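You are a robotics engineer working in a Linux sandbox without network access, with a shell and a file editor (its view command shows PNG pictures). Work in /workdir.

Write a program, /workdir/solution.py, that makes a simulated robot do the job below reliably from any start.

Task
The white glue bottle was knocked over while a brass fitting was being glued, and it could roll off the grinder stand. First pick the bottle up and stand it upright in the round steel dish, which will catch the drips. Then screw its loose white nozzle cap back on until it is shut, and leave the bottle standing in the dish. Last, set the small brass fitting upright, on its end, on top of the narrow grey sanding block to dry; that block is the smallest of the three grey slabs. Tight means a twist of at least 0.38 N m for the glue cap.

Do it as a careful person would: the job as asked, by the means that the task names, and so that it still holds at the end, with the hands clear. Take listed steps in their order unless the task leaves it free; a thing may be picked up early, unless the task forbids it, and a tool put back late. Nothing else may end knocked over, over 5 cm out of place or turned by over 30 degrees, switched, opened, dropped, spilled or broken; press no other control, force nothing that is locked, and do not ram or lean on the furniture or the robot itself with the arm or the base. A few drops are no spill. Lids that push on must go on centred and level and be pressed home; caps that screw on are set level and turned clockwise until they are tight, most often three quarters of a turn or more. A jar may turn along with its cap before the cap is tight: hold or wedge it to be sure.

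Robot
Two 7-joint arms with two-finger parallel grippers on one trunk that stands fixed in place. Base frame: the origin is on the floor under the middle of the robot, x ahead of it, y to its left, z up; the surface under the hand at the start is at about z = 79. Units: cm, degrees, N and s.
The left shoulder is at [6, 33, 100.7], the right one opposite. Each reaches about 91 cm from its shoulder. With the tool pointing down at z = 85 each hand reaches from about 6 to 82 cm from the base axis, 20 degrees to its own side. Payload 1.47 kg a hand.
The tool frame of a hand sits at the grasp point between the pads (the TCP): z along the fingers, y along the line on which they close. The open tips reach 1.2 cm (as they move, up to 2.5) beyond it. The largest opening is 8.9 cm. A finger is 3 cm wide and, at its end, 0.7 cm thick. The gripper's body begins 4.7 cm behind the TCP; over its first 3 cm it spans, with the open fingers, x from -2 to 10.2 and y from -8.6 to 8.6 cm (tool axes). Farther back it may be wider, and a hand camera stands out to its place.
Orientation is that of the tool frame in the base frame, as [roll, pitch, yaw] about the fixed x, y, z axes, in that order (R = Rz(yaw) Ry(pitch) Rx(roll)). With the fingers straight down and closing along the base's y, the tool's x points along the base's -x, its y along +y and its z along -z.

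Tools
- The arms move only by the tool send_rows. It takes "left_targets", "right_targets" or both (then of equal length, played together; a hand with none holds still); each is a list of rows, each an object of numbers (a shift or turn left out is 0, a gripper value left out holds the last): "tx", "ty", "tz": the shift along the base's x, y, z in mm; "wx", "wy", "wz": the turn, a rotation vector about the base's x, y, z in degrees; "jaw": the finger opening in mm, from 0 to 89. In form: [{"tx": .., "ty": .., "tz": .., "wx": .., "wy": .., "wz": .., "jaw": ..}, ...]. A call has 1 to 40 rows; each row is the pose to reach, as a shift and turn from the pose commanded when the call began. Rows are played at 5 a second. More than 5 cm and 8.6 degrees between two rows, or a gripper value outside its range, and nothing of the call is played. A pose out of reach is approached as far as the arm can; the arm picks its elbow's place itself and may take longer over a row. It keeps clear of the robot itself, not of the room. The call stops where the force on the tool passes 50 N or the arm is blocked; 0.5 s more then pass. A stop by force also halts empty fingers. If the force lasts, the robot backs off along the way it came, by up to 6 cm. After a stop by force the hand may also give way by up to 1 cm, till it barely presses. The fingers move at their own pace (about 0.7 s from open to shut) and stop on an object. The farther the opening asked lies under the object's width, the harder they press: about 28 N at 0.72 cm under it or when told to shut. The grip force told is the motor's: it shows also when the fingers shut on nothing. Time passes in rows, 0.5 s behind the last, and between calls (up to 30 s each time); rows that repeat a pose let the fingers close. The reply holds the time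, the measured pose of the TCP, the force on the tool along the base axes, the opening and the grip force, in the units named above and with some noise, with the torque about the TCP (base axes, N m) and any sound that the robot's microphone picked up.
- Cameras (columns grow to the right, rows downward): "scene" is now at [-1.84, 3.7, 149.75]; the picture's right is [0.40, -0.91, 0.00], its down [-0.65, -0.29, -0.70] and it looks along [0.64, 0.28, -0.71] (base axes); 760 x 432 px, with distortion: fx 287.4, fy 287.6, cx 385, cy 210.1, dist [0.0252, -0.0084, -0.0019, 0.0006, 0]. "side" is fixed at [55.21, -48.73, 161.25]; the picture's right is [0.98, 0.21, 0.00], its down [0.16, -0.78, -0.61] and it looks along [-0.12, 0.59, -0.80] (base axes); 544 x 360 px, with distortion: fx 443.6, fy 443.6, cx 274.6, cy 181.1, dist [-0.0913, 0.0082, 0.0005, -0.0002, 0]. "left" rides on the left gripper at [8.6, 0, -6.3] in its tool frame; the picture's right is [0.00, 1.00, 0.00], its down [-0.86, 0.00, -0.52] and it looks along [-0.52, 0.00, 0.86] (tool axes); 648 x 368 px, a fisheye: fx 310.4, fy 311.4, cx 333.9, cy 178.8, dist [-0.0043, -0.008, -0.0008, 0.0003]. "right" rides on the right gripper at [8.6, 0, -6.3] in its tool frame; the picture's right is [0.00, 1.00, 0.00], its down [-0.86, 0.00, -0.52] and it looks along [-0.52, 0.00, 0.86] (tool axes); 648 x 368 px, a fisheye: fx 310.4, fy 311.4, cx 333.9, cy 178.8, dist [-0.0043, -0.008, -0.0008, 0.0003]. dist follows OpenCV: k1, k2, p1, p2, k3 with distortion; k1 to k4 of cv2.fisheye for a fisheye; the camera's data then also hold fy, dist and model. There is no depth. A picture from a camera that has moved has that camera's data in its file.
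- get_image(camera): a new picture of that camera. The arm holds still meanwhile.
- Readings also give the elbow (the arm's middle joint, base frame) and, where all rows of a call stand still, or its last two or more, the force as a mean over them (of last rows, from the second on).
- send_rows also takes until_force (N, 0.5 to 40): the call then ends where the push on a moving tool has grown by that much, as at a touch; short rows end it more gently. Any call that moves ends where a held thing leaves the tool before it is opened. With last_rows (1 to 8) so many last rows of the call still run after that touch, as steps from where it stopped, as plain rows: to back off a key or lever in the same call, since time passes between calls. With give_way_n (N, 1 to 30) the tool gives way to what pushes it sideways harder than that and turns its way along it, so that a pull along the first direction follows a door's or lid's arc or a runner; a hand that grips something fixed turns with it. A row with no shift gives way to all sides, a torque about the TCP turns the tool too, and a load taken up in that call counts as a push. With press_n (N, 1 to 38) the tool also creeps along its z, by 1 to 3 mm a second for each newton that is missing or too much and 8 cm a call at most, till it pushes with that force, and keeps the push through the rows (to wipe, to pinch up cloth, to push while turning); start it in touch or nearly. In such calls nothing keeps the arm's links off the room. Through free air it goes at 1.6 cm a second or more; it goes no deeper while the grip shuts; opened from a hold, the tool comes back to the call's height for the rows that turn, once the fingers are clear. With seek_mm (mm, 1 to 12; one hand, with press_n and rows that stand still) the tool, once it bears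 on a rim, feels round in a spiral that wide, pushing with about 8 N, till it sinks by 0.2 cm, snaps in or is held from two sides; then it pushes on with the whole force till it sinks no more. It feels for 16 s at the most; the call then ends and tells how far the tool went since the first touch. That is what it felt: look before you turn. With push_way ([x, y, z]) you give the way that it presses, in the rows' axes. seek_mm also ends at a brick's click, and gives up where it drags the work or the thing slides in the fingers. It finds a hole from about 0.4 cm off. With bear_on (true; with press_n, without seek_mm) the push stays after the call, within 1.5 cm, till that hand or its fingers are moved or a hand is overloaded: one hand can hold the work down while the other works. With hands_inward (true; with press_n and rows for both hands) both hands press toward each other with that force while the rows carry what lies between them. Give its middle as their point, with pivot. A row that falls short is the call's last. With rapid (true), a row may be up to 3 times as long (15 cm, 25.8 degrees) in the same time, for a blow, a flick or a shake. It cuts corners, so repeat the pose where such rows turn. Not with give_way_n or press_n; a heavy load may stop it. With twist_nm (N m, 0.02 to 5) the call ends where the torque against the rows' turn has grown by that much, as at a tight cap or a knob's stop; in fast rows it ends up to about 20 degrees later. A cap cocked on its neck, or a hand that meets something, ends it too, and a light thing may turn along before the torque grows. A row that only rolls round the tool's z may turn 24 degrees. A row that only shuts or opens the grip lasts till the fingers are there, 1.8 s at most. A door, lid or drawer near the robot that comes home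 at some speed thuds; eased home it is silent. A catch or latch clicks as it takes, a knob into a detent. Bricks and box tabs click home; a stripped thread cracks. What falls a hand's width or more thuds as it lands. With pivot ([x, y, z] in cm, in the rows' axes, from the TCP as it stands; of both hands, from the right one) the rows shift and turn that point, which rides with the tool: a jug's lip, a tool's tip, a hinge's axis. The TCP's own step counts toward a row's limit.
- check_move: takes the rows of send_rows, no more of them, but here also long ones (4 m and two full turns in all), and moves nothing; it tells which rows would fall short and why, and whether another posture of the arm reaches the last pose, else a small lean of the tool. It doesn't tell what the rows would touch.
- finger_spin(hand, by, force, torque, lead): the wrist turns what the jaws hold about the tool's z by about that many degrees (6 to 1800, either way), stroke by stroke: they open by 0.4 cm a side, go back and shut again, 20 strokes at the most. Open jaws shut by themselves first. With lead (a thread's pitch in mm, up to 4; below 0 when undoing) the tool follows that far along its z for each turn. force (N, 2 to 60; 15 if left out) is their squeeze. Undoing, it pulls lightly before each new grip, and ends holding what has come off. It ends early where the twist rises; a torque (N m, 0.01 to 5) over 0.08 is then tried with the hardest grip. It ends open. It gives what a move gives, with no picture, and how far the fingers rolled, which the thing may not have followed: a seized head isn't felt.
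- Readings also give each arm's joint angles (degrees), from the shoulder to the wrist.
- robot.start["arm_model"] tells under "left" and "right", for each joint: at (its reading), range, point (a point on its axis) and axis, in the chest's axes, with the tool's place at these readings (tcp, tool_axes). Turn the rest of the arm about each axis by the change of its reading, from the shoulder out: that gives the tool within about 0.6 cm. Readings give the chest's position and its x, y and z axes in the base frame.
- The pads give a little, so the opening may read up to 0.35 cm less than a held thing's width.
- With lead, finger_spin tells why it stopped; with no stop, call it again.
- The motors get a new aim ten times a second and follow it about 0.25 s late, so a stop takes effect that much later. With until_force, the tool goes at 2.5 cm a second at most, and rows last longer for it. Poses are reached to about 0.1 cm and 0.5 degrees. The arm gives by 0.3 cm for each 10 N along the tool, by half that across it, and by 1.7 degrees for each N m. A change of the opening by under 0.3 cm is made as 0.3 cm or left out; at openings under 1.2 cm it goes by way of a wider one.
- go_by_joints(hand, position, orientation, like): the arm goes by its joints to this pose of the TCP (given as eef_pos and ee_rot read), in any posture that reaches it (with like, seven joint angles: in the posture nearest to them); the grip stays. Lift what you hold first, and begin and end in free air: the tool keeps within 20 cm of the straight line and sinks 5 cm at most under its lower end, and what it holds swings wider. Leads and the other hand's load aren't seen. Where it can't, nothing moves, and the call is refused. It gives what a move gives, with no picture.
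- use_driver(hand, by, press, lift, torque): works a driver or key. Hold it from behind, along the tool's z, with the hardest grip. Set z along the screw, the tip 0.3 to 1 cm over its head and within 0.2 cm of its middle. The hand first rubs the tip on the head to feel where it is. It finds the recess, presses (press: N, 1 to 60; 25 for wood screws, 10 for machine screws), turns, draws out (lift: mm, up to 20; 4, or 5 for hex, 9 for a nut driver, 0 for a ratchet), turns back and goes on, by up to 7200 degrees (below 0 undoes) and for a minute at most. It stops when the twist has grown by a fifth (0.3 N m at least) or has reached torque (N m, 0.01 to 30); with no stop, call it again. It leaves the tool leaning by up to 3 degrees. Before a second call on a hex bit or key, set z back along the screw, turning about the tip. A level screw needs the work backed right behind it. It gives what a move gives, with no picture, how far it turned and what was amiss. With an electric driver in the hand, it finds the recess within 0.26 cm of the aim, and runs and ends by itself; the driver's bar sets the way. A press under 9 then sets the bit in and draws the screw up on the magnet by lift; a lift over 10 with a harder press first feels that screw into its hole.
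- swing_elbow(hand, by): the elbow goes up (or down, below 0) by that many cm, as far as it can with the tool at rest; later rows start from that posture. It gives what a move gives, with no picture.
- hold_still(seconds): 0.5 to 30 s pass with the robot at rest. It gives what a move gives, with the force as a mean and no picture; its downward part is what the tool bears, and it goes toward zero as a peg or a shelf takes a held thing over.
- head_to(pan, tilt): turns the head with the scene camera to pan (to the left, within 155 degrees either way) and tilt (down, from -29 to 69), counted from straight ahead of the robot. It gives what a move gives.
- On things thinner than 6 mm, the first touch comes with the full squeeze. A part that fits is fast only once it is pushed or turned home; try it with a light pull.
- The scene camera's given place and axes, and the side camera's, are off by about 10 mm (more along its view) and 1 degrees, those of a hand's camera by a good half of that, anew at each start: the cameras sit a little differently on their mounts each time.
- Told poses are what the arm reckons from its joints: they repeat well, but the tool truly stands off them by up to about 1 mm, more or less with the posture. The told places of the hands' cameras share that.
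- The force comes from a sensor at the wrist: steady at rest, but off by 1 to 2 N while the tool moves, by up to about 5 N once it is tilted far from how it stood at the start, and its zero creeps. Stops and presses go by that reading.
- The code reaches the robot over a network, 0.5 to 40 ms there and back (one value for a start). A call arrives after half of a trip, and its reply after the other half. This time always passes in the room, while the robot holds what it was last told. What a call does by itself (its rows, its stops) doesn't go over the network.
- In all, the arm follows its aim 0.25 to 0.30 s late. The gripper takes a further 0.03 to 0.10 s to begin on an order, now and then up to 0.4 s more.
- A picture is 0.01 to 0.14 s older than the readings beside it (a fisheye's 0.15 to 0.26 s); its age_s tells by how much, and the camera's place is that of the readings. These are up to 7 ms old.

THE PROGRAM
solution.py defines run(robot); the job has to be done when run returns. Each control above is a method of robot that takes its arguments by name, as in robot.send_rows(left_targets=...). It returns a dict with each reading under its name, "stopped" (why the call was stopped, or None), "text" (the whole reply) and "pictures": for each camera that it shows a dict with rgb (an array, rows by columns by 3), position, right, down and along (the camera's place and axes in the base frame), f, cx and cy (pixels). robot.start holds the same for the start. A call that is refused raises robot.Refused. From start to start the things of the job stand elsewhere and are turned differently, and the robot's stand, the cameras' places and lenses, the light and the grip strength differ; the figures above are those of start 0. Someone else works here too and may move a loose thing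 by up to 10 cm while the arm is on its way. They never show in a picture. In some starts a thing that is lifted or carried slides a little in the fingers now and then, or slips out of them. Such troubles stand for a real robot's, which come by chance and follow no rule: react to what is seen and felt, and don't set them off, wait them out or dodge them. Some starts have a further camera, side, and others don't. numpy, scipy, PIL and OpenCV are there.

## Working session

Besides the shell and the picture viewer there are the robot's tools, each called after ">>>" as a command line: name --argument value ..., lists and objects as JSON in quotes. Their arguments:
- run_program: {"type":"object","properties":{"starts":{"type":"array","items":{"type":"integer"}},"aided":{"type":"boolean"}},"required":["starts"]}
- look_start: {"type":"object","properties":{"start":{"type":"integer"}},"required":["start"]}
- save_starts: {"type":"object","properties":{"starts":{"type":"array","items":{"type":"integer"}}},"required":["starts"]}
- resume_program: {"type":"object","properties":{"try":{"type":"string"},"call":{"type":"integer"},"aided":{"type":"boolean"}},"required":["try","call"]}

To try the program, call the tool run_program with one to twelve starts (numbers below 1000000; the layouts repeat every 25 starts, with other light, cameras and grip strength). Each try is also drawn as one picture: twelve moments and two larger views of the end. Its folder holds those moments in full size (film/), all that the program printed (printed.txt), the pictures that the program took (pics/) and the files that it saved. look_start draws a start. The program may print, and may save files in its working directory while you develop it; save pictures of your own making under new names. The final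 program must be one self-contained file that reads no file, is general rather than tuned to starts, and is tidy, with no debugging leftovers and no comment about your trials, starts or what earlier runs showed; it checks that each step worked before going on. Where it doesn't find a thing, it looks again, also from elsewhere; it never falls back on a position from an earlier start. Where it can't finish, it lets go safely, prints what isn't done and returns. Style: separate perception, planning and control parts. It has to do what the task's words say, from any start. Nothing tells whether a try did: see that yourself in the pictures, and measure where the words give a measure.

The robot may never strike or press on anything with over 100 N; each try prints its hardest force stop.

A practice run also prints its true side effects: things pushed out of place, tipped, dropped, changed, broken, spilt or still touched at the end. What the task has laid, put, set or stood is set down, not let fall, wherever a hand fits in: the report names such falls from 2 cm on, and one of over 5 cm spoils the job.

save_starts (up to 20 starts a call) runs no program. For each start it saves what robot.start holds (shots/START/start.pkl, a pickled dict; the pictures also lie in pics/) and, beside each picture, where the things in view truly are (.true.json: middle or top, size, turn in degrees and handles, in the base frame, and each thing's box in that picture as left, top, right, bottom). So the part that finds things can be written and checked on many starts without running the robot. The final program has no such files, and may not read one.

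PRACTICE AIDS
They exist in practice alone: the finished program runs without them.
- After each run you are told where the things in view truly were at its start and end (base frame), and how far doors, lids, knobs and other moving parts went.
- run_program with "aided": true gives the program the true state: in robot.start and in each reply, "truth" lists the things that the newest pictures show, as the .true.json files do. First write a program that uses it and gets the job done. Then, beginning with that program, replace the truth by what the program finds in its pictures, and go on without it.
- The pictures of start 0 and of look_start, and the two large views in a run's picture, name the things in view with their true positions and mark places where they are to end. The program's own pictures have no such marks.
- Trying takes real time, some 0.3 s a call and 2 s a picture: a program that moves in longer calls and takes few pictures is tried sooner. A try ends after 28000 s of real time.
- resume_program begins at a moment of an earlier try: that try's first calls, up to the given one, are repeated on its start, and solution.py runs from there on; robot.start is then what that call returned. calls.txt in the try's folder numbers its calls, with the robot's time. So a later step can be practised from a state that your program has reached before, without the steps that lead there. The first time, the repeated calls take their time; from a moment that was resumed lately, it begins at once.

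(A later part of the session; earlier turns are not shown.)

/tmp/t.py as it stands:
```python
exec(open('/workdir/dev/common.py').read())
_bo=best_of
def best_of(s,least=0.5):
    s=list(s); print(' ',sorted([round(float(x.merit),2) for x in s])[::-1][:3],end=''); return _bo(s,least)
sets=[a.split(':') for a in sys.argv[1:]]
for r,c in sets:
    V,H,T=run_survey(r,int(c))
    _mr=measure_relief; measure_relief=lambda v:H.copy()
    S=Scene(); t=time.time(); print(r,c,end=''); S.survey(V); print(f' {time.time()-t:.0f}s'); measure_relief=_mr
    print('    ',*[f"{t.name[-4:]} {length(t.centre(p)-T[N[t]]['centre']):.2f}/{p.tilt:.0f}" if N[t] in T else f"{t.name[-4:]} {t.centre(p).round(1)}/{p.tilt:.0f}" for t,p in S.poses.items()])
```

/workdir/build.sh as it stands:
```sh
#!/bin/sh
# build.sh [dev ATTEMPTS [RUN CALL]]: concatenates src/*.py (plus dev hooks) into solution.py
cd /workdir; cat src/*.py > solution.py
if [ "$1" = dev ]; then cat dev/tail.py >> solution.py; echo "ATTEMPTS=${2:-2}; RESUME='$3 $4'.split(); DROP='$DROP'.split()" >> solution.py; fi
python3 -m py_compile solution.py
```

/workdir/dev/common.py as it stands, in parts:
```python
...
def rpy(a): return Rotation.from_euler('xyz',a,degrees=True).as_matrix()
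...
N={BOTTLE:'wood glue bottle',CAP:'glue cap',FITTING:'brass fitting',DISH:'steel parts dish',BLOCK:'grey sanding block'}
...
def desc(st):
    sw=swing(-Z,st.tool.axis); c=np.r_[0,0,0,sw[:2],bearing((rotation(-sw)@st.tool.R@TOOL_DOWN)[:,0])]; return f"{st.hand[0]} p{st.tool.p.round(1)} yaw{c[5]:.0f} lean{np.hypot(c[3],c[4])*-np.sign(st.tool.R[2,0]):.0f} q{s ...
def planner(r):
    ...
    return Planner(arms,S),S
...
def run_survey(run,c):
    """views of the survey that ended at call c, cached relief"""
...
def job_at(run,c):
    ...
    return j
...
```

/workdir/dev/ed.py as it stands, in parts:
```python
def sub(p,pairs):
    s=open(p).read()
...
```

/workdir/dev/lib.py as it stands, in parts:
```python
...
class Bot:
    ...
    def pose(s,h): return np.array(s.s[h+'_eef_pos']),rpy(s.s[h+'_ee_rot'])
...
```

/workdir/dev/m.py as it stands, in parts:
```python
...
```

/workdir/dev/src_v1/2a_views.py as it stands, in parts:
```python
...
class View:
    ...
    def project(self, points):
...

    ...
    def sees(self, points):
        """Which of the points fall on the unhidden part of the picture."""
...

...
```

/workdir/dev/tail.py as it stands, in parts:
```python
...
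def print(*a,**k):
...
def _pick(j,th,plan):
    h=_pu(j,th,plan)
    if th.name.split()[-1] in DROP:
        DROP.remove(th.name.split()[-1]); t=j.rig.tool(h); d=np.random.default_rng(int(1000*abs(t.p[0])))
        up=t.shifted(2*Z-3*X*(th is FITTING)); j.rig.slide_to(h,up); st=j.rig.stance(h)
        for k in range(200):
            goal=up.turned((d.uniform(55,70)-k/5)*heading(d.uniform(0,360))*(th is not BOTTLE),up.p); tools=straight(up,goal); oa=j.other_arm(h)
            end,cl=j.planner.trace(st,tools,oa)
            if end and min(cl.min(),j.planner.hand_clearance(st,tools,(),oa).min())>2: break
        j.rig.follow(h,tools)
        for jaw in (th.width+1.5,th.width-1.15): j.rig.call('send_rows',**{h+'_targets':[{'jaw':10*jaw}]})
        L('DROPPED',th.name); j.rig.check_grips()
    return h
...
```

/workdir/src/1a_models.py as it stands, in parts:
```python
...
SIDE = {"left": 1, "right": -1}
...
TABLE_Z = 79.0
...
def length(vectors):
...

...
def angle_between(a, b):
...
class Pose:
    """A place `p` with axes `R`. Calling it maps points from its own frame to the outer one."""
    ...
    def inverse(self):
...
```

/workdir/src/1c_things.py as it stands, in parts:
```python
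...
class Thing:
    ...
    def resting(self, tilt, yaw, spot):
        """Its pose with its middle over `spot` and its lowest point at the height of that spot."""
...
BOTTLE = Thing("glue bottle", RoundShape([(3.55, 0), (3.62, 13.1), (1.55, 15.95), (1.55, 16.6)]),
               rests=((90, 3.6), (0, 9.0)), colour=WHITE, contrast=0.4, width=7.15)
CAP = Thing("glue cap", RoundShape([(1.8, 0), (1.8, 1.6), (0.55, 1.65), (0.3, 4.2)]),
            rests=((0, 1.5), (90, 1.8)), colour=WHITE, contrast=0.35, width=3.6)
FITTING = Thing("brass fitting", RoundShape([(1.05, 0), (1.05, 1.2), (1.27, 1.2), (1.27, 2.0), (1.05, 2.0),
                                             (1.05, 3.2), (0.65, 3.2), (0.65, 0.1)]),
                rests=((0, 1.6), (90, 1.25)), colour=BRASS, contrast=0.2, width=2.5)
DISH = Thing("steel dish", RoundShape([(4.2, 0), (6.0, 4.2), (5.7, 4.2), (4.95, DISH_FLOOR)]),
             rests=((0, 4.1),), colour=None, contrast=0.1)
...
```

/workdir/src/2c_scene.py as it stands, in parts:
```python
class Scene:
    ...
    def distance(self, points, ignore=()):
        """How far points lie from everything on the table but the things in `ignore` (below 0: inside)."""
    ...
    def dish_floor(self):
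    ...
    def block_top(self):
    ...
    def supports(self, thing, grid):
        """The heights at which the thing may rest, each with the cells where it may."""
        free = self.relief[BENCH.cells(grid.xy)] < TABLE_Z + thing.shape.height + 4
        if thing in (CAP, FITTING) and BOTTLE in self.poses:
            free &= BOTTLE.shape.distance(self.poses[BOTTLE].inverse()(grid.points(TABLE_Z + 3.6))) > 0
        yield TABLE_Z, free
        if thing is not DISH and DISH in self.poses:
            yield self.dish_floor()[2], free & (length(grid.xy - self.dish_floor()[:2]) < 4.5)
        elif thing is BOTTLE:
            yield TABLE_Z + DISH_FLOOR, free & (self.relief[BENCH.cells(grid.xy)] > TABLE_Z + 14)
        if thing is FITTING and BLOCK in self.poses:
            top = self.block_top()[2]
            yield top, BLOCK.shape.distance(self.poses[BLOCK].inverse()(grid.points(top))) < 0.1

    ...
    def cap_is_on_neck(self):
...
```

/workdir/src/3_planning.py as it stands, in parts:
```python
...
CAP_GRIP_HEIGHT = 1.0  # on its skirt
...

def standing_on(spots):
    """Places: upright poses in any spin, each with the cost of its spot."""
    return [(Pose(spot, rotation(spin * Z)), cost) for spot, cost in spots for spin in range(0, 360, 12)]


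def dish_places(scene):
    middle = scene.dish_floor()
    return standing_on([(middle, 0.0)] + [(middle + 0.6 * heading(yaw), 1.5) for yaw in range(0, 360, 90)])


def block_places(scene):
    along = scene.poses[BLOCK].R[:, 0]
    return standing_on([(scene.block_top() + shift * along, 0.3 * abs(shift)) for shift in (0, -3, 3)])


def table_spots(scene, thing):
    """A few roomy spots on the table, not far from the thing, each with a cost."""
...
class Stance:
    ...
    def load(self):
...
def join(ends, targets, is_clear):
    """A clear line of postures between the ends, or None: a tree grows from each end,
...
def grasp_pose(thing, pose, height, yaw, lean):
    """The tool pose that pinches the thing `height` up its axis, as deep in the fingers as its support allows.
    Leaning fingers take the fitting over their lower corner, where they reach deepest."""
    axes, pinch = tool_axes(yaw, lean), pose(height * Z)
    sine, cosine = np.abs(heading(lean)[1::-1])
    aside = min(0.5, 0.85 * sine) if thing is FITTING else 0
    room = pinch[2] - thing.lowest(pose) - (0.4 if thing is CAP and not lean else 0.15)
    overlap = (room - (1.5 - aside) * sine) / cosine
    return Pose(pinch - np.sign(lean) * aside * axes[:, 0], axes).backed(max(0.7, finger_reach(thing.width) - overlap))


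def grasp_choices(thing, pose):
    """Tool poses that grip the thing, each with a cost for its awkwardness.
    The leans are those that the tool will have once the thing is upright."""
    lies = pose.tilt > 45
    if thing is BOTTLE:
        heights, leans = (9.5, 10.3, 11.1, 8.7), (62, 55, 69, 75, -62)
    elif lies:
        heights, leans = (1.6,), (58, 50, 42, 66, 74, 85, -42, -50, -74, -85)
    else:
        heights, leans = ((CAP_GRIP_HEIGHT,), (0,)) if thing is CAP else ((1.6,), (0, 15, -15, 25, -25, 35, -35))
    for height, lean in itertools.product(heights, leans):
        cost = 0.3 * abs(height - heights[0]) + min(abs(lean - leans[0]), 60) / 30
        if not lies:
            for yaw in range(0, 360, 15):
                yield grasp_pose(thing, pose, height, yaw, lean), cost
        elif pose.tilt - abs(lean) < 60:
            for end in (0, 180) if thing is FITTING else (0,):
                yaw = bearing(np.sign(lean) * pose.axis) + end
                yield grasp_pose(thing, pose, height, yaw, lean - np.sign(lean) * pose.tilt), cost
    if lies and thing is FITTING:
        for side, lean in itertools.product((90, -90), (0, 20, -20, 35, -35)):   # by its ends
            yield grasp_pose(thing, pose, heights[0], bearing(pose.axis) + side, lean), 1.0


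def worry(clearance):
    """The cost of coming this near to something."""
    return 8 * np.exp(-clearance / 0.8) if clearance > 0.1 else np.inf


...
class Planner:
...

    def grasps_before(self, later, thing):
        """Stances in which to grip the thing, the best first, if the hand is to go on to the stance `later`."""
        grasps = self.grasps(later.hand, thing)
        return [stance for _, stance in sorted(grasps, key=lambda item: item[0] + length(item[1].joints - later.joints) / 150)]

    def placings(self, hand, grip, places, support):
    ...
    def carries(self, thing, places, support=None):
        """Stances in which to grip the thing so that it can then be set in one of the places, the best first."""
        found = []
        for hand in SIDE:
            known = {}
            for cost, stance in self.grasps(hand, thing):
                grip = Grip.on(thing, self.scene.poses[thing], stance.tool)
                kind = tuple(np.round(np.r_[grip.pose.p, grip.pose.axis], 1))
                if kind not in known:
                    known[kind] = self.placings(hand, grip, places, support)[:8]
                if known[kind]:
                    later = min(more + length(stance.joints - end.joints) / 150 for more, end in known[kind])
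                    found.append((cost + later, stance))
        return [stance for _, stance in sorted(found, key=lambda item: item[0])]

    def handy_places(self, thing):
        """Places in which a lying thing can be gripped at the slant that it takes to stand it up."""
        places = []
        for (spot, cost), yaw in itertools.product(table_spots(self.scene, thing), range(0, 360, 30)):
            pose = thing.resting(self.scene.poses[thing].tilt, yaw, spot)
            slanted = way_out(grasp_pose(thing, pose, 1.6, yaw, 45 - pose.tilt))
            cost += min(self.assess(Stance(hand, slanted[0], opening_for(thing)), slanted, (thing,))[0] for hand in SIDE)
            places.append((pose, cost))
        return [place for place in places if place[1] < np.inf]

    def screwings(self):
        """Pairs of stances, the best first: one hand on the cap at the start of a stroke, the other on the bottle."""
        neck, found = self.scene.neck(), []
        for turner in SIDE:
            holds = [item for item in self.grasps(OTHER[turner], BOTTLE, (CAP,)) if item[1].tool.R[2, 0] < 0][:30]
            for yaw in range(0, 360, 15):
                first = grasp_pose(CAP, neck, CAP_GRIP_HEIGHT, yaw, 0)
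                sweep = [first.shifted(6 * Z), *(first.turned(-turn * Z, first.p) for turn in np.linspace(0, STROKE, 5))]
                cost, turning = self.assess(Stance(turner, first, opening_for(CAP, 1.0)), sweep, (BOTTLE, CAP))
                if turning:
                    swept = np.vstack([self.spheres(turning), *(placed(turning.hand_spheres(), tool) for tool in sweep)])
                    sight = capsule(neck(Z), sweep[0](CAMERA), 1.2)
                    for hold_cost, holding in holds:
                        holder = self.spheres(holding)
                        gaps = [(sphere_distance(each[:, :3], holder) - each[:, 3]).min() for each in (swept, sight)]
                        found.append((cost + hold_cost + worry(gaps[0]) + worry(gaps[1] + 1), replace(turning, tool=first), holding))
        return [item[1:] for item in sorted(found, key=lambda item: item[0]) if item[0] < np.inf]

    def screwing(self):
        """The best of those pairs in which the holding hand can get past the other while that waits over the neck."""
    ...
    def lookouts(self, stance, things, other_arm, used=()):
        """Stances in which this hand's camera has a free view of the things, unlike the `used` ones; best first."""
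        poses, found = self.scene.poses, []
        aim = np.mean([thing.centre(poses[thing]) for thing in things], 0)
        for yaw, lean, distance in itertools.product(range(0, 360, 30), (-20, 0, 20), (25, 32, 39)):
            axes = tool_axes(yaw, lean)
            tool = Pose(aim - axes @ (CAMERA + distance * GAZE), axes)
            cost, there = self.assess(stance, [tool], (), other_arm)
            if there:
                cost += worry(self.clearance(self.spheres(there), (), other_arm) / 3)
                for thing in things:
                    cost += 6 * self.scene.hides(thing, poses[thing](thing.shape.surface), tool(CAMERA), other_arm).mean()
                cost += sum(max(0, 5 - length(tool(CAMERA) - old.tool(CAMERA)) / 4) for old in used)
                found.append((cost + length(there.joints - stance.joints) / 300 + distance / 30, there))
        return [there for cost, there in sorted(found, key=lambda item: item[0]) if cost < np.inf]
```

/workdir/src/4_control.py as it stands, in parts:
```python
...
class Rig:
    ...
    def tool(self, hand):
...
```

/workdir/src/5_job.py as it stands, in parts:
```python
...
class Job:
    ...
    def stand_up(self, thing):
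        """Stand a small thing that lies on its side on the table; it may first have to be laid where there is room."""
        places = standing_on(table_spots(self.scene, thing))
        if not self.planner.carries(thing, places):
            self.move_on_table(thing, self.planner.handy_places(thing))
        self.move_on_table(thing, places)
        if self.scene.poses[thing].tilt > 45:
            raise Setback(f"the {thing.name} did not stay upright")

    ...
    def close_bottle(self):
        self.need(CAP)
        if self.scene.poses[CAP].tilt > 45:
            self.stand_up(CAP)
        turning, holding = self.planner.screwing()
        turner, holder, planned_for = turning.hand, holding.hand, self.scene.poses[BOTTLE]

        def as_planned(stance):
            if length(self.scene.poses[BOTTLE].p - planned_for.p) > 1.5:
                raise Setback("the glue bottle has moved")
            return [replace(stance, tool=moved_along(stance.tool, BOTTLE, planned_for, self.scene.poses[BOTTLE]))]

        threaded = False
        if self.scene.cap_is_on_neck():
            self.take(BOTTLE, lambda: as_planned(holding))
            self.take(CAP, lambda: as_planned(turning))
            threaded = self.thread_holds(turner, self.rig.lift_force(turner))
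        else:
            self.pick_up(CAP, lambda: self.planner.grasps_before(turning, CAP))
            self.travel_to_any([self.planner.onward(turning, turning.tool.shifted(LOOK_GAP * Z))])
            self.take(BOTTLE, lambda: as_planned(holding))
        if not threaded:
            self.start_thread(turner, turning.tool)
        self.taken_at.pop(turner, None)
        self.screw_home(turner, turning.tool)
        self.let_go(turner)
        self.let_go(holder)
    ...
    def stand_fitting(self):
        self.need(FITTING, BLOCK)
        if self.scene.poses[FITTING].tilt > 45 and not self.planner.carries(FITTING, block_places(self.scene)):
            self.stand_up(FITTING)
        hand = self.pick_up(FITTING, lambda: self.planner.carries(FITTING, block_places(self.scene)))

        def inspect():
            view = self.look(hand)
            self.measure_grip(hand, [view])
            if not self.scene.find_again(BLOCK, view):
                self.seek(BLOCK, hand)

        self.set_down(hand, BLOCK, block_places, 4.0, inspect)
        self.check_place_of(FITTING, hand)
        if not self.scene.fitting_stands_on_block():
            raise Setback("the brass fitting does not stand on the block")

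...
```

```bash
cd /workdir; for r in 9 3 19 4; do echo == $r; sed -n '/DROPPED glue/,$p' runs/018_start$r/log.txt | grep -E 'survey|MISSED|AFTER|False|find glue cap|grip brass|stop' | sed -E 's/ (lock|ttle|dish) \[[^]]*\] [0-9]+//g; s/ (err|at) \[[^]]*\]//' | cut -c1-130 | head -9; done; cat > /tmp/v.py <<'E'
exec(open('/workdir/dev/common.py').read())
ims=[]
for r in ('9','19','4'):
    c=sorted(int(f[-7:-4]) for f in glob.glob(f'runs/018_start{r}/scene???.pkl'))[1]
    V,H,T=run_survey(f'018_start{r}',c); t=T.get('glue cap'); print(r,c,t)
    if not t: continue
    p=np.array(t['centre']); V=sorted([v for v in V if v.sees(p)],key=lambda v:length(v.pose.p-p))
    for v in V[:8:2]:
        u=v.project(p); half=int(310*6/length(v.pose.p-p)); k=125/half
        ims.append(cv2.warpAffine(v.rgb[...,::-1],np.array([[k,0,125-k*u[0]],[0,k,125-k*u[1]]]),(250,250),flags=cv2.INTER_CUBIC))
cv2.imwrite('/tmp/a.png',np.vstack([np.hstack(ims[k:k+4]) for k in range(0,len(ims)-3,4)]))
E
python3 /tmp/v.py
```

```text
== 9
288s c214 survey 111s ting [45.  10.9 80.6] 0
380s c282 survey 116s ting [45.  11.  80.6] 0
475s c352 survey 118s ting [45.  10.9 80.6] 0
573s c420 survey 88s ting [45.  11.  80.6] 0
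669s c490 survey 69s ting [45.  10.9 80.6] 0
== 3
282s c211 survey 104s  cap [35.8 -9.  81.1] 0 ting [45.1 10.9 80.6] 0
329s c221 find glue cap left True [0.84, 0.84] tilt 0.0/0 true [35.8, -9.1, 81.1]
375s c252 stop stopped in ro the force on the tool change [('left', [47.21, -5.41, 100.17], [-0.1, -0.3, 1.4])]
404s c268 stop stopped in ro the torque grew by the amoun [('left', [47.19, -5.45, 99.94], [-0.1, 0.5, 0.9])]
420s c285 find glue cap left True [0.77, 0.77] tilt 0.2/0 true [47.2, -5.4, 99.2]
459s c302 still brass fitting False [0.26, 0.16] tilt 0.0/0 true [40.5, 14.4, 80.6]
462s c305 find brass fitting left False [0.33, 0.33, 0.16] tilt 0.0/0 true [40.5, 14.4, 80.6]
569s c395 survey 111s  cap [47.2 -5.4 99.2] 0 ting [43.2 19.5 80.3] 90
639s c421 grip brass fitting [0.67, 0.57, 0.57] [ 0.28 -0.11  3.17] [-0.64  0.06 -0.77] 2.64 21.7 tilt 4.3/6 true [67.8, 6.6, 91.4
== 19
276s c208 survey 115s  cap [ 42.4 -27.4  80.8] 90 ting [50.1  0.9 80.6] 0
276s c208 MISSED glue cap [38.3, -19.9, 80.3] 120
371s c276 survey 110s ting [50.   0.9 80.6] 0
371s c276 MISSED glue cap [38.3, -19.9, 80.3] 120
466s c346 survey 115s ting [50.   0.9 80.6] 0
466s c346 MISSED glue cap [38.3, -19.9, 80.3] 120
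560s c414 survey 88s ting [50.1  1.  80.6] 0
560s c414 MISSED glue cap [38.3, -19.9, 80.3] 120
653s c484 survey 62s ting [50.   0.9 80.6] 0
== 4
300s c217 survey 117s  cap [46.5 -3.2 81.1] 0 ting [55.  11.  80.6] 0
396s c285 survey 107s  cap [46.5 -3.2 81.1] 0 ting [55.  11.1 80.6] 0
495s c355 survey 117s  cap [46.5 -3.2 81.1] 0 ting [55.  11.  80.6] 0
589s c423 survey 86s  cap [46.5 -3.2 81.1] 0 ting [55.  11.1 80.6] 0
688s c493 survey 54s  cap [46.5 -3.2 81.1] 0 ting [55.  11.  80.6] 0
9 214 None
19 208 {'name': 'glue cap', 'centre': [38.3, -19.9, 80.3], 'size': [3.6, 3.6, 4.2], 'yaw': 67.0, 'tilt': 120, 'foot_top_z': [77.2, 83.4]}
4 217 {'name': 'glue cap', 'centre': [46.5, -3.2, 81.1], 'size': [3.6, 3.6, 4.2], 'yaw': -141.0, 'tilt': 0, 'foot_top_z': [79.0, 83.2]}
```

View /tmp/a.png

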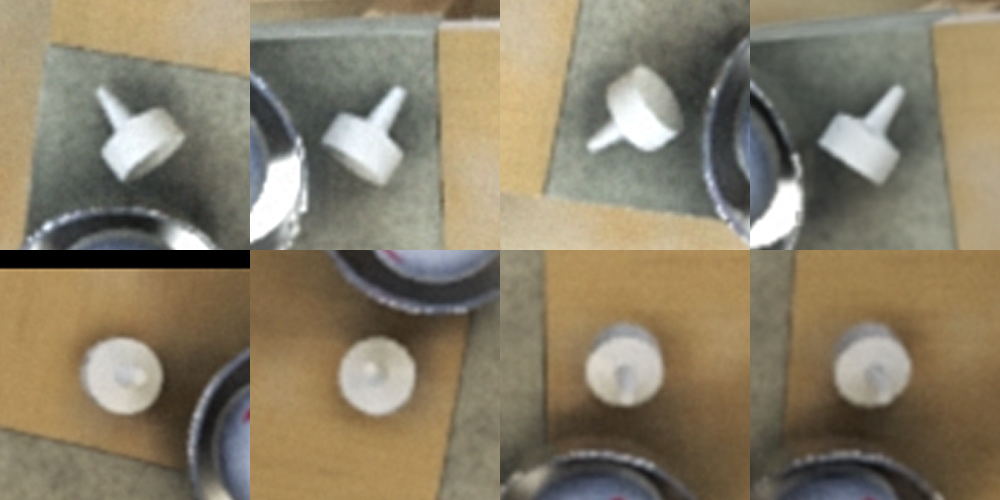

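```bash
cd /workdir && cat > /tmp/e.py <<'E'
exec(open('dev/ed.py').read())
sub('src/1c_things.py',[('rests=((0, 1.5), (90, 1.8))','rests=((0, 1.5), (120, 1.7))'),
('(1.27, 1.2), (1.27, 2.0)','(1.3, 1.2), (1.3, 2.0)')])
sub('src/2c_scene.py',[
(('''        yield TABLE_Z, free
''','''        elif thing is BOTTLE:'''),'''        in_dish = thing is not DISH and DISH in self.poses and length(grid.xy - self.dish_floor()[:2]) < 5.0
        yield TABLE_Z, free & np.logical_not(in_dish)
        if np.any(in_dish):
            yield self.dish_floor()[2], free & in_dish
''')])
sub('src/3_planning.py',[
('aside = min(0.5, 0.85 * sine) if thing is FITTING else 0','aside = 0 if thing is BOTTLE else min(0.5, 0.85 * sine)'),
('Leaning fingers take the fitting over','Leaning fingers take a small thing over'),
('(58, 50, 42, 66, 74, 85, -42, -50, -74, -85)','(58, 50, 42, 63, 74, 85, 105, -42, -50, -80, -105)'),
('''heights, leans = ((CAP_GRIP_HEIGHT,), (0,)) if thing is CAP else ((1.6,), (0, 15, -15, 25, -25, 35, -35))''',
 '''heights, leans = (CAP_GRIP_HEIGHT if thing is CAP else 1.6,), (0, 15, -15, 25, -25, 35, -35)'''),
('''    def grasps_before(self, later, thing):
        """Stances in which to grip the thing, the best first, if the hand is to go on to the stance `later`."""
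        grasps = self.grasps(later.hand, thing)
        return [stance for _, stance in sorted(grasps, key=lambda item: item[0] + length(item[1].joints - later.joints) / 150)]
''','''    def cap_grasps(self, turning):
        """Stances in which to grip the cap along its axis, the best first, if the hand is to go on to `turning`."""
        return ranked((cost + length(stance.joints - turning.joints) / 150, stance)
                      for cost, stance in self.grasps(turning.hand, CAP)
                      if angle_between(-stance.tool.axis, self.scene.poses[CAP].axis) < 3)
'''),
('''        return [stance for _, stance in sorted(found, key=lambda item: item[0])]

    def handy''','''        return ranked(found)

    def handy'''),
('''        return [item[1:] for item in sorted(found, key=lambda item: item[0]) if item[0] < np.inf]''','''        return ranked(found)'''),
('''                        found.append((cost + hold_cost + worry(gaps[0]) + worry(gaps[1] + 1), replace(turning, tool=first), holding))''',
'''                        crowding = worry(gaps[0]) + worry(gaps[1] + 1)
                        found.append((cost + hold_cost + crowding, (replace(turning, tool=first), holding)))'''),
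('''        return [there for cost, there in sorted(found, key=lambda item: item[0]) if cost < np.inf]''','''        return ranked(found)'''),
('''def worry(''','''def ranked(choices):
    """The feasible ones of these (cost, choice) pairs as choices alone, the cheapest first."""
    return [choice for cost, choice in sorted(choices, key=lambda pair: pair[0]) if cost < np.inf]


def worry('''),
(('def standing_on(','def dish_places'),'''def places_on(thing, spots, tilts=(0,)):
    """Poses of the thing on the spots, turned any way, each with a cost: its spot's, and more if it is tilted."""
    return [(thing.resting(tilt, yaw, spot), cost + tilt / 10)
            for (spot, cost), tilt, yaw in itertools.product(spots, tilts, range(0, 360, 12))]


'''),
('return standing_on([(middle, 0.0)]','return places_on(BOTTLE, [(middle, 0.0)]'),
('return standing_on([(scene.block_top()','return places_on(FITTING, [(scene.block_top()'),
('''yaw, 45 - pose.tilt))''','''yaw, -50))'''),
])
sub('src/5_job.py',[
('''        """Stand a small thing that lies on its side on the table; it may first have to be laid where there is room."""
        places = standing_on(table_spots(self.scene, thing))
        if not self.planner.carries(thing, places):
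''','''        """Stand a small thing on a roomy part of the table; one that lies may first have to be laid there.
        A cap that is set down on the edge of its skirt settles upright."""
        places = places_on(thing, table_spots(self.scene, thing), (0, 24) if thing is CAP else (0,))
        if self.scene.poses[thing].tilt > 45 and not self.planner.carries(thing, places):
'''),
('''        if self.scene.poses[CAP].tilt > 45:
            self.stand_up(CAP)
        turning, holding = self.planner.screwing()
''','''        turning, holding = self.planner.screwing()
        if not (self.scene.cap_is_on_neck() or self.planner.cap_grasps(turning)):
            self.stand_up(CAP)
'''),
('self.planner.grasps_before(turning, CAP)','self.planner.cap_grasps(turning)'),
('''        if self.scene.poses[FITTING].tilt > 45 and not self.planner.carries(''','''        if not self.planner.carries('''),
])
E
python3 /tmp/e.py; python3 /tmp/t.py 018_start19:208 018_start4:217; cat > /tmp/td.py <<'E'
exec(open('/workdir/dev/common.py').read())
j=job_at('018_start4',217); S=j.scene; pl=j.planner
rng=np.random.default_rng(1); P0=dict(S.poses)
for k in range(int(sys.argv[1])):
    thing=CAP; S.poses=dict(P0); tilt=120 if k%3 else 0
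    while k:
        p=np.r_[rng.uniform(42,54),rng.uniform(-12,8),TABLE_Z]
        if S.distance(p[None]+2.5*Z,(thing,))[0]>2 and length((p-S.dish_floor())[:2])>7.5: break
    yaw=rng.uniform(0,360); t=time.time()
    if k: S.poses[thing]=thing.resting(tilt,yaw,p)
    b=pl.carries(thing,places_on(thing,table_spots(S,thing),(0,24))); r=''
    if not b and tilt: r='relocate'; hp=pl.handy_places(thing); b=pl.carries(thing,hp); r+=str(len(hp))
    print(tilt,S.poses[thing].p[:2].round(),round(yaw),r,len(b),f'{time.time()-t:.0f}s',desc(b[0])[:42] if b else 'NONE')
E
python3 /tmp/td.py 14
```

```text
018_start19 208  [0.77, 0.35, 0.32]  [0.81, 0.37, 0.36]  [0.67, 0.66]  [0.9, 0.49, 0.42]  [0.7, 0.27, 0.25] 30s
     lock 0.39/0 ttle 0.15/0 dish 0.07/0  cap 0.09/120 ting 0.09/0
018_start4 217  [0.79, 0.55, 0.46]  [0.79, 0.4, 0.38]  [0.61, 0.44]  [0.81, 0.54, 0.45]  [0.71, 0.29, 0.28] 32s
     lock 0.36/0 ttle 0.13/0 dish 0.07/0  cap 0.04/0 ting 0.04/0
0 [47. -3.] 184  34 17s r p[46.  -3.  81.9] yaw-15 lean25 q[ 28  1
120 [49.  4.] 147  3 4s r p[46.7  4.8 81.7] yaw147 lean-57 q[ 42  
120 [ 49. -10.] 271 relocate25 0 1s NONE
0 [47. -9.] 145  43 16s l p[47.  -9.6 81.9] yaw30 lean25 q[ 41  33
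120 [44. -5.] 270  3 5s r p[44.4 -7.2 81.7] yaw-90 lean-57 q[  33 
120 [44. -2.] 353 relocate26 0 1s NONE
0 [44.  7.] 186  274 23s l p[43.9  7.4 81.8] yaw90 lean-0 q[ 27  11
120 [43.  2.] 280  2 2s l p[43.4  0.4 81.9] yaw100 lean40 q[ 40  4
120 [48.  6.] 14 relocate26 5 2s l p[49.   6.3 81.8] yaw14 lean-15 q[  25  
0 [43.  1.] 307  252 26s l p[42.7  0.8 81.8] yaw30 lean-0 q[  31   
120 [47.  2.] 53 relocate26 4 2s l p[48.1  3.  82. ] yaw53 lean-35 q[  23  
120 [42.  6.] 310 relocate26 1 1s r p[42.8  5.3 81.8] yaw-50 lean-15 q[  32 
0 [ 45. -12.] 232  202 20s r p[ 45.3 -11.9  81.8] yaw-90 lean-0 q[ 25
120 [51.  3.] 101  3 4s l p[50.6  4.8 81.9] yaw-79 lean40 q[ 28  1
```

```bash
cd /workdir && sed -i 's/up=t.shifted(2\*Z-3\*X\*(th is FITTING))/up=t.shifted(-3*X if th is FITTING else (X+7*Y-Z)*(th is CAP))/;s/d.uniform(55,70)-k\/5/d.uniform(62,80)-k\/6/' dev/tail.py && DROP="cap" ./build.sh dev 3
```

```text
(no output)
```

>>> run_program --starts '[6,7,10,4]' --aided true

```text
start 6: the program ran to its end; ended at 504 s after 321 calls; force stops 0; side effects: none; picture: runs/019_start6/film.png
truly, at the start (base frame, cm): wood glue bottle middle [39.3, 10.1, 82.6], turned -90.0 degrees; steel parts dish middle [52.2, -9.6, 81.1], turned -178.0 degrees; brass fitting middle [50.0, 6.0, 80.6], turned -90.0 degrees; grey sanding block middle [73.2, 1.6, 84.0], turned -145.0 degrees; eye shield middle [62.0, -18.4, 106.1], turned to 0.0 degrees (shut 100.0, open 0.0); tool rest middle [53.6, -18.5, 88.0], slid to 0.0 (shut 0.0, open 2.2); tool rest clamp knob middle [52.7, -22.1, 87.1], turned to 180.0 degrees (shut 0.0, open 180.0); grinding wheel middle [64.2, -18.7, 89.7], turned to 0.0 degrees (shut 0.0, open 360.0); glue cap middle [40.0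, -10.0, 81.1], turned -90.0 degrees; grinder switch middle [55.7, -29.5, 82.1], turned to -14.0 degrees (shut -14.0, open 14.0); belt roller middle [37.9, -40.3, 87.9], turned to 0.0 degrees (shut 0.0, open 360.0); fittings box middle [60.2, 16.6, 89.0], turned -57.0 degrees; clear fittings pack middle [66.1, 16.1, 86.8], turned -57.0 degrees; concrete paver middle [57.4, 33.7, 81.5], turned -57.0 degrees; orange rag middle [77.4, -10.2, 83.1], its own corners [[68.6, -5.3, 79.5], [67.3, -14.6, 79.2], [88.5, -18.3, 80.3], [87.2, 2.5, 81.0]], 49% lying open; wide pine packer middle [73.2, 1.8, 80.5], turned -145.0 degrees
truly, at the end (base frame, cm): wood glue bottle middle [51.6, -9.7, 88.7], turned 141.0 degrees; steel parts dish middle [52.2, -9.6, 81.1], turned -178.0 degrees; brass fitting middle [73.2, 1.7, 87.6], turned -103.0 degrees; grey sanding block middle [73.2, 1.6, 84.0], turned -145.0 degrees; belt roller middle [37.9, -40.3, 87.9], turned to 0.0 degrees (shut 0.0, open 360.0); tool rest clamp knob middle [52.7, -22.1, 87.1], turned to 180.0 degrees (shut 0.0, open 180.0); quench pot middle [42.0, -60.0, 83.5], turned -90.0 degrees; glue cap middle [51.6, -9.7, 99.2], turned 1.0 degrees; tool rest middle [53.6, -18.5, 88.0], slid to 0.0 (shut 0.0, open 2.2); eye shield middle [62.0, -18.4, 106.1], turned to 0.0 degrees (shut 100.0, open 0.0); rusty steel wedge middle [51.5, 64.0, 90.7], turned -12.0 degrees
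truly, parts that move: eye shield turns from 100 (shut) to 0 (open) degrees: 0 at the start, 0 to 0 on the way, 0 at the end; tool rest slides from 0 (shut) to 22 (open) mm: 0 at the start, 0 to 0 on the way, 0 at the end; tool rest clamp knob turns from 0 (shut) to 180 (open) degrees: 180 at the start, 180 to 180 on the way, 180 at the end; grinding wheel turns from 0 (shut) to 360 (open) degrees: 0 at the start, 0 to 0 on the way, 0 at the end; grinder switch turns from -14 (shut) to 14 (open) degrees: -14 at the start, -14 to -14 on the way, -14 at the end; belt roller turns from 0 (shut) to 360 (open) degrees: 0 at the start, 0 to 0 on the way, 0 at the end
done: stand the glue bottle in the dish
setback: the glue cap is not in the left hand
cap tightened to 0.53 N m
done: screw the cap on
done: stand the brass fitting on the block

start 7: the program ran to its end; ended at 496 s after 326 calls; force stops 0; side effects: none; picture: runs/019_start7/film.png
truly, at the start (base frame, cm): wood glue bottle middle [39.3, 15.1, 82.6], turned -90.0 degrees; steel parts dish middle [52.9, -2.9, 81.1], turned -78.0 degrees; brass fitting middle [50.0, 11.0, 80.6], turned -90.0 degrees; grey sanding block middle [73.1, 6.7, 84.0], turned -145.0 degrees; eye shield middle [62.0, -13.4, 106.1], turned to 0.0 degrees (shut 100.0, open 0.0); fittings box middle [60.2, 21.6, 89.0], turned -57.0 degrees; tool rest middle [53.6, -13.5, 88.0], slid to 0.0 (shut 0.0, open 2.2); tool rest clamp knob middle [52.7, -17.1, 87.1], turned to 180.0 degrees (shut 0.0, open 180.0); concrete paver middle [57.4, 38.7, 81.5], turned -57.0 degrees; glue cap middle [40.0, -5.0, 81.1], turned -90.0 degrees; grey lapping stone middle [63.5, 42.7, 85.5], turned -31.0 degrees; clear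 fittings pack middle [66.1, 21.1, 86.8], turned -57.0 degrees; grinding wheel middle [64.2, -13.7, 89.7], turned to 0.0 degrees (shut 0.0, open 360.0); belt roller middle [37.9, -35.3, 87.9], turned to 0.0 degrees (shut 0.0, open 360.0); grinder switch middle [55.7, -24.5, 82.1], turned to -14.0 degrees (shut -14.0, open 14.0); rusty steel wedge middle [51.5, 69.0, 90.7], turned -12.0 degrees
truly, at the end (base frame, cm): wood glue bottle middle [53.1, -2.8, 88.7], turned 153.0 degrees; steel parts dish middle [52.9, -2.9, 81.1], turned -78.0 degrees; brass fitting middle [50.0, 11.0, 80.6], turned -90.0 degrees; grey sanding block middle [73.1, 6.7, 84.0], turned -145.0 degrees; belt roller middle [37.9, -35.3, 87.9], turned to 0.0 degrees (shut 0.0, open 360.0); quench pot middle [42.0, -55.0, 83.5], turned -90.0 degrees; tool rest clamp knob middle [52.7, -17.1, 87.1], turned to 180.0 degrees (shut 0.0, open 180.0)
truly, parts that move: eye shield turns from 100 (shut) to 0 (open) degrees: 0 at the start, 0 to 0 on the way, 0 at the end; tool rest slides from 0 (shut) to 22 (open) mm: 0 at the start, 0 to 0 on the way, 0 at the end; tool rest clamp knob turns from 0 (shut) to 180 (open) degrees: 180 at the start, 180 to 180 on the way, 180 at the end; grinding wheel turns from 0 (shut) to 360 (open) degrees: 0 at the start, 0 to 0 on the way, 0 at the end; belt roller turns from 0 (shut) to 360 (open) degrees: 0 at the start, 0 to 0 on the way, 0 at the end; grinder switch turns from -14 (shut) to 14 (open) degrees: -14 at the start, -14 to -14 on the way, -14 at the end
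done: stand the glue bottle in the dish
setback: the glue cap is not in the left hand
setback: the glue cap was not found
setback: the glue cap could not be gripped
not done: screw the cap on; stand the brass fitting on the block

start 10: the program ran to its end; ended at 407 s after 282 calls; force stops 0; side effects: none; picture: runs/019_start10/film.png
truly, at the start (base frame, cm): wood glue bottle middle [44.3, 5.1, 82.6], turned -90.0 degrees; steel parts dish middle [56.9, -13.9, 81.1], turned -132.0 degrees; brass fitting middle [55.0, 1.0, 80.6], turned -90.0 degrees; grey sanding block middle [78.1, -3.4, 84.0], turned -145.0 degrees; tool rest middle [58.6, -23.5, 88.0], slid to 0.0 (shut 0.0, open 2.2); glue cap middle [45.0, -15.0, 81.1], turned -90.0 degrees; tool rest clamp knob middle [57.7, -27.1, 87.1], turned to 180.0 degrees (shut 0.0, open 180.0); eye shield middle [67.0, -23.4, 106.1], turned to 0.0 degrees (shut 100.0, open 0.0); fittings box middle [65.2, 11.6, 89.0], turned -57.0 degrees; grinding wheel middle [69.2, -23.7, 89.7], turned to 0.0 degrees (shut 0.0, open 360.0); concrete paver middle [62.4, 28.7, 81.5], turned -57.0 degrees; clear fittings pack middle [71.1, 11.1, 86.8], turned -57.0 degrees; grinder switch middle [60.7, -34.5, 82.1], turned to -14.0 degrees (shut -14.0, open 14.0); belt roller middle [42.9, -45.3, 87.9], turned to 0.0 degrees (shut 0.0, open 360.0); grey lapping stone middle [68.5, 32.7, 85.5], turned -31.0 degrees; wide pine packer middle [78.2, -3.2, 80.5], turned -145.0 degrees
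truly, at the end (base frame, cm): wood glue bottle middle [56.8, -14.1, 88.7], turned 141.0 degrees; steel parts dish middle [56.9, -13.9, 81.1], turned -132.0 degrees; brass fitting middle [55.0, 1.0, 80.6], turned -90.0 degrees; grey sanding block middle [78.1, -3.4, 84.0], turned -145.0 degrees; belt roller middle [42.9, -45.3, 87.9], turned to 0.0 degrees (shut 0.0, open 360.0); tool rest clamp knob middle [57.7, -27.1, 87.1], turned to 180.0 degrees (shut 0.0, open 180.0)
truly, parts that move: tool rest slides from 0 (shut) to 22 (open) mm: 0 at the start, 0 to 0 on the way, 0 at the end; tool rest clamp knob turns from 0 (shut) to 180 (open) degrees: 180 at the start, 180 to 180 on the way, 180 at the end; eye shield turns from 100 (shut) to 0 (open) degrees: 0 at the start, 0 to 0 on the way, 0 at the end; grinding wheel turns from 0 (shut) to 360 (open) degrees: 0 at the start, 0 to 0 on the way, 0 at the end; grinder switch turns from -14 (shut) to 14 (open) degrees: -14 at the start, -14 to -14 on the way, -14 at the end; belt roller turns from 0 (shut) to 360 (open) degrees: 0 at the start, 0 to 0 on the way, 0 at the end
done: stand the glue bottle in the dish
setback: the glue cap is not in the right hand
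setback: the glue cap was not found
setback: the glue cap was not found
not done: screw the cap on; stand the brass fitting on the block

start 4: the program ran to its end; ended at 652 s after 412 calls; force stops 0; side effects: none; picture: runs/019_start4/film.png
truly, at the start (base frame, cm): wood glue bottle middle [44.3, 15.1, 82.6], turned -90.0 degrees; steel parts dish middle [55.4, -4.6, 81.1], turned -76.0 degrees; brass fitting middle [55.0, 11.0, 80.6], turned -90.0 degrees; grey sanding block middle [78.1, 6.7, 84.0], turned -145.0 degrees; eye shield middle [67.0, -13.4, 106.1], turned to 0.0 degrees (shut 100.0, open 0.0); tool rest middle [58.6, -13.5, 88.0], slid to 0.0 (shut 0.0, open 2.2); glue cap middle [45.0, -5.0, 81.1], turned -90.0 degrees; tool rest clamp knob middle [57.7, -17.1, 87.1], turned to 180.0 degrees (shut 0.0, open 180.0); fittings box middle [65.2, 21.6, 89.0], turned -57.0 degrees; belt roller middle [42.9, -35.3, 87.9], turned to 0.0 degrees (shut 0.0, open 360.0); grinding wheel middle [69.2, -13.7, 89.7], turned to 0.0 degrees (shut 0.0, open 360.0); concrete paver middle [62.4, 38.7, 81.5], turned -57.0 degrees; grinder switch middle [60.7, -24.5, 82.1], turned to -14.0 degrees (shut -14.0, open 14.0); clear fittings pack middle [71.1, 21.1, 86.8], turned -57.0 degrees; grey lapping stone middle [68.5, 42.7, 85.5], turned -31.0 degrees
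truly, at the end (base frame, cm): wood glue bottle middle [55.2, -3.8, 88.7], turned 124.0 degrees; steel parts dish middle [55.5, -4.6, 81.1], turned -77.0 degrees; brass fitting middle [75.4, 4.8, 87.6], turned -90.0 degrees; grey sanding block middle [78.2, 6.6, 84.0], turned -145.0 degrees; belt roller middle [42.9, -35.3, 87.9], turned to 0.0 degrees (shut 0.0, open 360.0); quench pot middle [47.0, -55.0, 83.5], turned -90.0 degrees
truly, parts that move: eye shield turns from 100 (shut) to 0 (open) degrees: 0 at the start, 0 to 0 on the way, 0 at the end; tool rest slides from 0 (shut) to 22 (open) mm: 0 at the start, 0 to 0 on the way, 0 at the end; tool rest clamp knob turns from 0 (shut) to 180 (open) degrees: 180 at the start, 180 to 180 on the way, 180 at the end; belt roller turns from 0 (shut) to 360 (open) degrees: 0 at the start, 0 to 0 on the way, 0 at the end; grinding wheel turns from 0 (shut) to 360 (open) degrees: 0 at the start, 0 to 0 on the way, 0 at the end; grinder switch turns from -14 (shut) to 14 (open) degrees: -14 at the start, -14 to -14 on the way, -14 at the end
done: stand the glue bottle in the dish
setback: the glue cap is not in the left hand
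setback: the glue cap is not in the right hand
cap tightened to 0.53 N m
done: screw the cap on
done: stand the brass fitting on the block
```

```bash
cd /workdir; for r in 6 7 10 4; do echo == $r; sed -n '/DROPPED glue/,$p' runs/019_start$r/log.txt | grep -E 'survey|MISSED|AFTER|False|find glue cap|grip glue|stop|setb' | sed -E 's/ (lock|ttle|dish|ting) \[[^]]*\] [0-9]+//g; s/ (err|at) \[[^]]*\]//' | cut -c1-130 | head -11; done
```

```text
== 6
220s c139 setback: the glue cap is not in the left hand
299s c217 survey 136s  cap [40.4 -4.2 81.1] 0
341s c225 find glue cap left True [0.9, 0.88] tilt 0.0/0 true [40.5, -4.2, 81.1]
377s c252 grip glue cap [0.67, 0.66, 0.65] [-0.02  0.02  2.81] [-0.01  0.   -1.  ] 3.57 27.6 tilt 0.5/1 true [51.6, -9.7, 104.2]
387s c255 stop stopped in ro the force on the tool change [('left', [51.55, -9.74, 100.12], [-0.4, -0.2, 0.5])]
418s c271 stop stopped in ro the torque grew by the amoun [('left', [51.56, -9.76, 99.89], [0.4, -0.5, -0.6])]
436s c287 find glue cap left True [0.73, 0.73] tilt 0.2/0 true [51.6, -9.7, 99.2]
492s c312 stop stopped in ro the force on the tool change [('left', [72.98, 1.49, 89.03], [0.2, -1.9, 2.0])]
== 7
212s c135 setback: the glue cap is not in the left hand
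288s c210 survey 138s
288s c210 MISSED glue cap [41.5, -6.3, 80.8] 90
288s c210 setback: the glue cap was not found
382s c278 survey 78s  cap [41.7 -6.7 80.3] 120
382s c278 MISSED glue cap [41.5, -6.3, 80.8] 90
418s c284 find glue cap right False [0.37, 0.35, 0.29] tilt 120.0/90 true [41.5, -6.3, 80.8]
426s c289 find glue cap right True [0.62, 0.42] tilt 120.0/90 true [41.5, -6.3, 80.8]
434s c294 find glue cap right False [0.35, 0.29, 0.29] tilt 120.0/90 true [41.5, -6.3, 80.8]
441s c298 find glue cap right True [0.59, 0.49, 0.47] tilt 120.0/90 true [41.5, -6.3, 80.8]
454s c304 find glue cap right True [0.53, 0.51, 0.5] tilt 120.0/90 true [41.5, -6.3, 80.8]
== 10
202s c132 setback: the glue cap is not in the right hand
276s c211 survey 135s
276s c211 MISSED glue cap [49.7, -11.1, 80.8] 90
276s c211 setback: the glue cap was not found
372s c279 survey 79s
372s c279 MISSED glue cap [49.7, -11.1, 80.8] 90
372s c279 setback: the glue cap was not found
== 4
220s c140 setback: the glue cap is not in the left hand
296s c214 survey 139s  cap [49.9  0.2 81.1] 0
334s c221 find glue cap right True [0.8, 0.8] tilt 0.0/0 true [49.8, 0.2, 81.1]
349s c231 grip glue cap [0.72, 0.72, 0.72] [1.35 0.13 2.75] [-0.47 -0.   -0.88] 3.56 27.7 tilt 7.1/0 true [44.0, 4.0, 84.7]
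356s c234 grip glue cap [0.71, 0.71, 0.69] [1.46 0.12 3.2 ] [-0.54  0.   -0.84] 3.56 27.4 tilt 4.6/7 true [44.1, 3.5, 84.5]
360s c235 stop stopped in ro the held thing left the tool [('right', [43.67, 4.46, 86.11], [0.1, -0.2, -0.2])]
360s c235 setback: the glue cap is not in the right hand
433s c308 survey 64s  cap [42.3  2.3 81.1] 0
477s c317 find glue cap left True [0.9, 0.9] tilt 0.0/0 true [42.2, 2.3, 81.1]
515s c342 grip glue cap [0.73, 0.72, 0.72] [-0.13  0.09  3.1 ] [-0.01  0.01 -1.  ] 3.56 27.7 tilt 0.5/0 true [55.1, -3.9, 103.9]
525s c345 stop stopped in ro the force on the tool change [('left', [55.21, -3.8, 100.46], [-0.6, 0.5, 1.0])]
```

```bash
cd /workdir && cat > dev/slides.py <<'E'
exec(open('/workdir/dev/common.py').read())
for run in sorted(glob.glob(f'/workdir/runs/{sys.argv[1]}*')):
    last={}; out=[]
    for f in sorted(glob.glob(run+'/v???.pkl')):
        h,pic,st,*_=pickle.load(open(f,'rb')); T={t['name']:t for t in st.get('truth') or []}
        for th in (BOTTLE,CAP,FITTING):
            t=T.get(N[th])
            if not t: continue
            for hand in SIDE:
                tool=Pose(st[hand+'_eef_pos'],rpy(st[hand+'_ee_rot'])); c=tool.inverse()(t['centre'])
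                if length(c)>4.5 or abs(c[1])>1: continue
                held=st[hand+'_finger_force']>5
                if not held: last[hand,th]=(c,st['t'])
                elif (hand,th) in last:
                    d=c-last[hand,th][0]; out.append(f"{th.name[-3:]} L{180-tool.tilt:.0f} {st['t']-last[hand,th][1]:.0f}s ({d[0]:.1f},{d[2]:.1f})"); last[hand,th]=(c,st['t'])
    print(run[-11:],'; '.join(out))
E
python3 dev/slides.py '01[4-9]'
```

```text
/014_start0 tle L21 4s (0.0,0.0); tle L70 16s (0.1,0.0); tle L70 1s (-0.0,-0.0); cap L0 4s (-0.0,-0.2); cap L0 16s (-0.0,0.1); cap L0 6s (0.0,0.0); tle L69 3s (0.0,0.0); cap L0 3s (0.0,-0.0); ing L25 4s (-0.0,-0.2); ing L25 4s (0.1,0.0); ing L31 8s (0.7,0.1)
015_start19 
/015_start2 tle L75 20s (0.1,0.1); tle L75 1s (0.0,-0.0); cap L0 16s (-0.0,-0.1); cap L0 6s (-0.0,-0.0); tle L69 3s (-0.1,-0.1); cap L0 3s (-0.0,0.0); ing L25 11s (0.0,-0.0)
015_start21 tle L69 19s (0.1,0.0); tle L69 1s (0.0,0.0); cap L0 23s (0.0,-0.0); cap L0 6s (0.0,0.0); tle L69 3s (0.0,-0.1); cap L0 3s (0.0,0.0); ing L25 11s (0.3,-0.2)
/015_start5 tle L69 18s (0.0,0.2); tle L69 1s (0.0,0.0); cap L0 20s (-0.0,-0.0); cap L0 6s (0.0,0.0); tle L62 3s (0.0,0.0); cap L0 3s (0.0,0.0); ing L15 12s (0.1,0.0)
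016_start19 tle L69 22s (0.5,0.7); tle L69 1s (0.0,0.0); cap L0 16s (-0.0,0.1); cap L0 6s (-0.0,0.0); tle L62 3s (0.0,0.0); cap L0 3s (0.1,-0.0)
016_start24 tle L69 19s (-0.0,0.1); tle L69 1s (0.0,0.0); cap L0 18s (-0.0,-0.0); cap L0 6s (0.0,0.0); tle L69 3s (-0.0,0.1); cap L0 3s (0.1,-0.0)
/016_start8 tle L69 22s (0.0,0.1); tle L69 1s (0.0,-0.0); cap L0 19s (-0.1,-0.1); cap L0 6s (0.0,0.1); tle L62 3s (0.0,0.0); cap L0 3s (0.0,-0.0); ing L15 10s (-0.1,-0.1)
/016_start9 tle L75 20s (0.0,0.1); tle L75 2s (0.0,0.0); cap L0 27s (-0.0,-0.0); cap L0 7s (0.0,-0.0); tle L69 3s (0.0,-0.0); cap L0 3s (0.0,0.0)
/017_start1 tle L69 20s (0.0,0.1); tle L69 2s (0.0,0.0); cap L0 21s (-0.0,-0.0); cap L0 6s (0.0,0.0); tle L62 3s (0.0,0.0); cap L0 3s (-0.0,-0.0)
017_start19 tle L68 13s (-0.1,0.4); cap L0 16s (0.0,0.1); cap L0 6s (-0.0,-0.0); tle L62 3s (0.0,-0.0); cap L0 3s (0.0,0.0)
017_start24 tle L69 20s (0.3,0.5); tle L69 2s (0.0,0.0); cap L0 19s (0.0,-0.0); cap L0 6s (-0.0,0.0); tle L69 4s (-0.0,0.0); cap L0 4s (0.0,-0.0)
/017_start9 tle L69 20s (0.0,-0.0); tle L69 1s (0.0,0.0); cap L0 26s (-0.0,-0.0); cap L0 7s (-0.0,-0.0); tle L62 3s (0.0,-0.0); cap L0 3s (0.0,-0.0); ing L25 12s (-0.2,0.0)
018_start19 tle L69 22s (0.0,0.0); tle L69 1s (0.0,0.0)
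/018_start3 tle L75 20s (0.6,0.2); tle L75 2s (0.0,0.0); cap L0 20s (0.1,-0.0); cap L0 7s (0.0,0.0); tle L69 3s (0.0,-0.0); cap L0 3s (-0.0,-0.0); ing L42 15s (-0.0,-0.1)
/018_start4 tle L75 22s (-0.0,0.5); tle L75 2s (0.0,0.0)
/018_start9 tle L69 22s (0.0,0.1); tle L69 1s (0.0,0.0)
019_start10 tle L69 21s (-0.1,0.1); tle L69 1s (0.0,-0.0)
/019_start4 tle L75 21s (0.0,0.7); tle L75 2s (0.0,0.0); cap L35 9s (0.2,0.4); cap L28 7s (0.1,0.2); cap L0 20s (-0.0,0.2); cap L0 8s (0.0,0.0); tle L69 4s (0.0,0.0); cap L0 4s (0.0,0.0); ing L25 11s (-0.0,0.0)
/019_start6 tle L69 22s (0.0,-0.0); tle L69 2s (0.0,0.0); cap L0 20s (-0.1,-0.0); cap L0 7s (0.0,0.0); tle L69 3s (0.0,-0.0); cap L0 3s (-0.0,-0.0); ing L25 11s (-0.0,-0.0)
/019_start7 tle L70 21s (0.4,0.4); tle L70 2s (0.0,0.0)
```

```bash
cd /workdir && sed -i 's/rests=((0, 1.5), (120, 1.7))/rests=((0, 1.5), (90, 1.8), (120, 1.7))/' src/1c_things.py && python3 /tmp/t.py 019_start7:210 019_start10:211; ./build.sh dev 4
```

```text
019_start7 210  [0.75, 0.35, 0.3]  [0.79, 0.4, 0.39]  [0.64, 0.47]  [0.87, 0.48, 0.44]  [0.71, 0.3, 0.26] 31s
     lock 0.46/0 ttle 0.08/0 dish 0.05/0  cap 0.07/90 ting 0.03/0
019_start10 211  [0.69, 0.4, 0.4]  [0.85, 0.55, 0.42]  [0.61, 0.6]  [0.79, 0.48, 0.46]  [0.74, 0.29, 0.29] 29s
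     lock 0.46/0 ttle 0.13/0 dish 0.09/0  cap 0.05/90 ting 0.09/0
```

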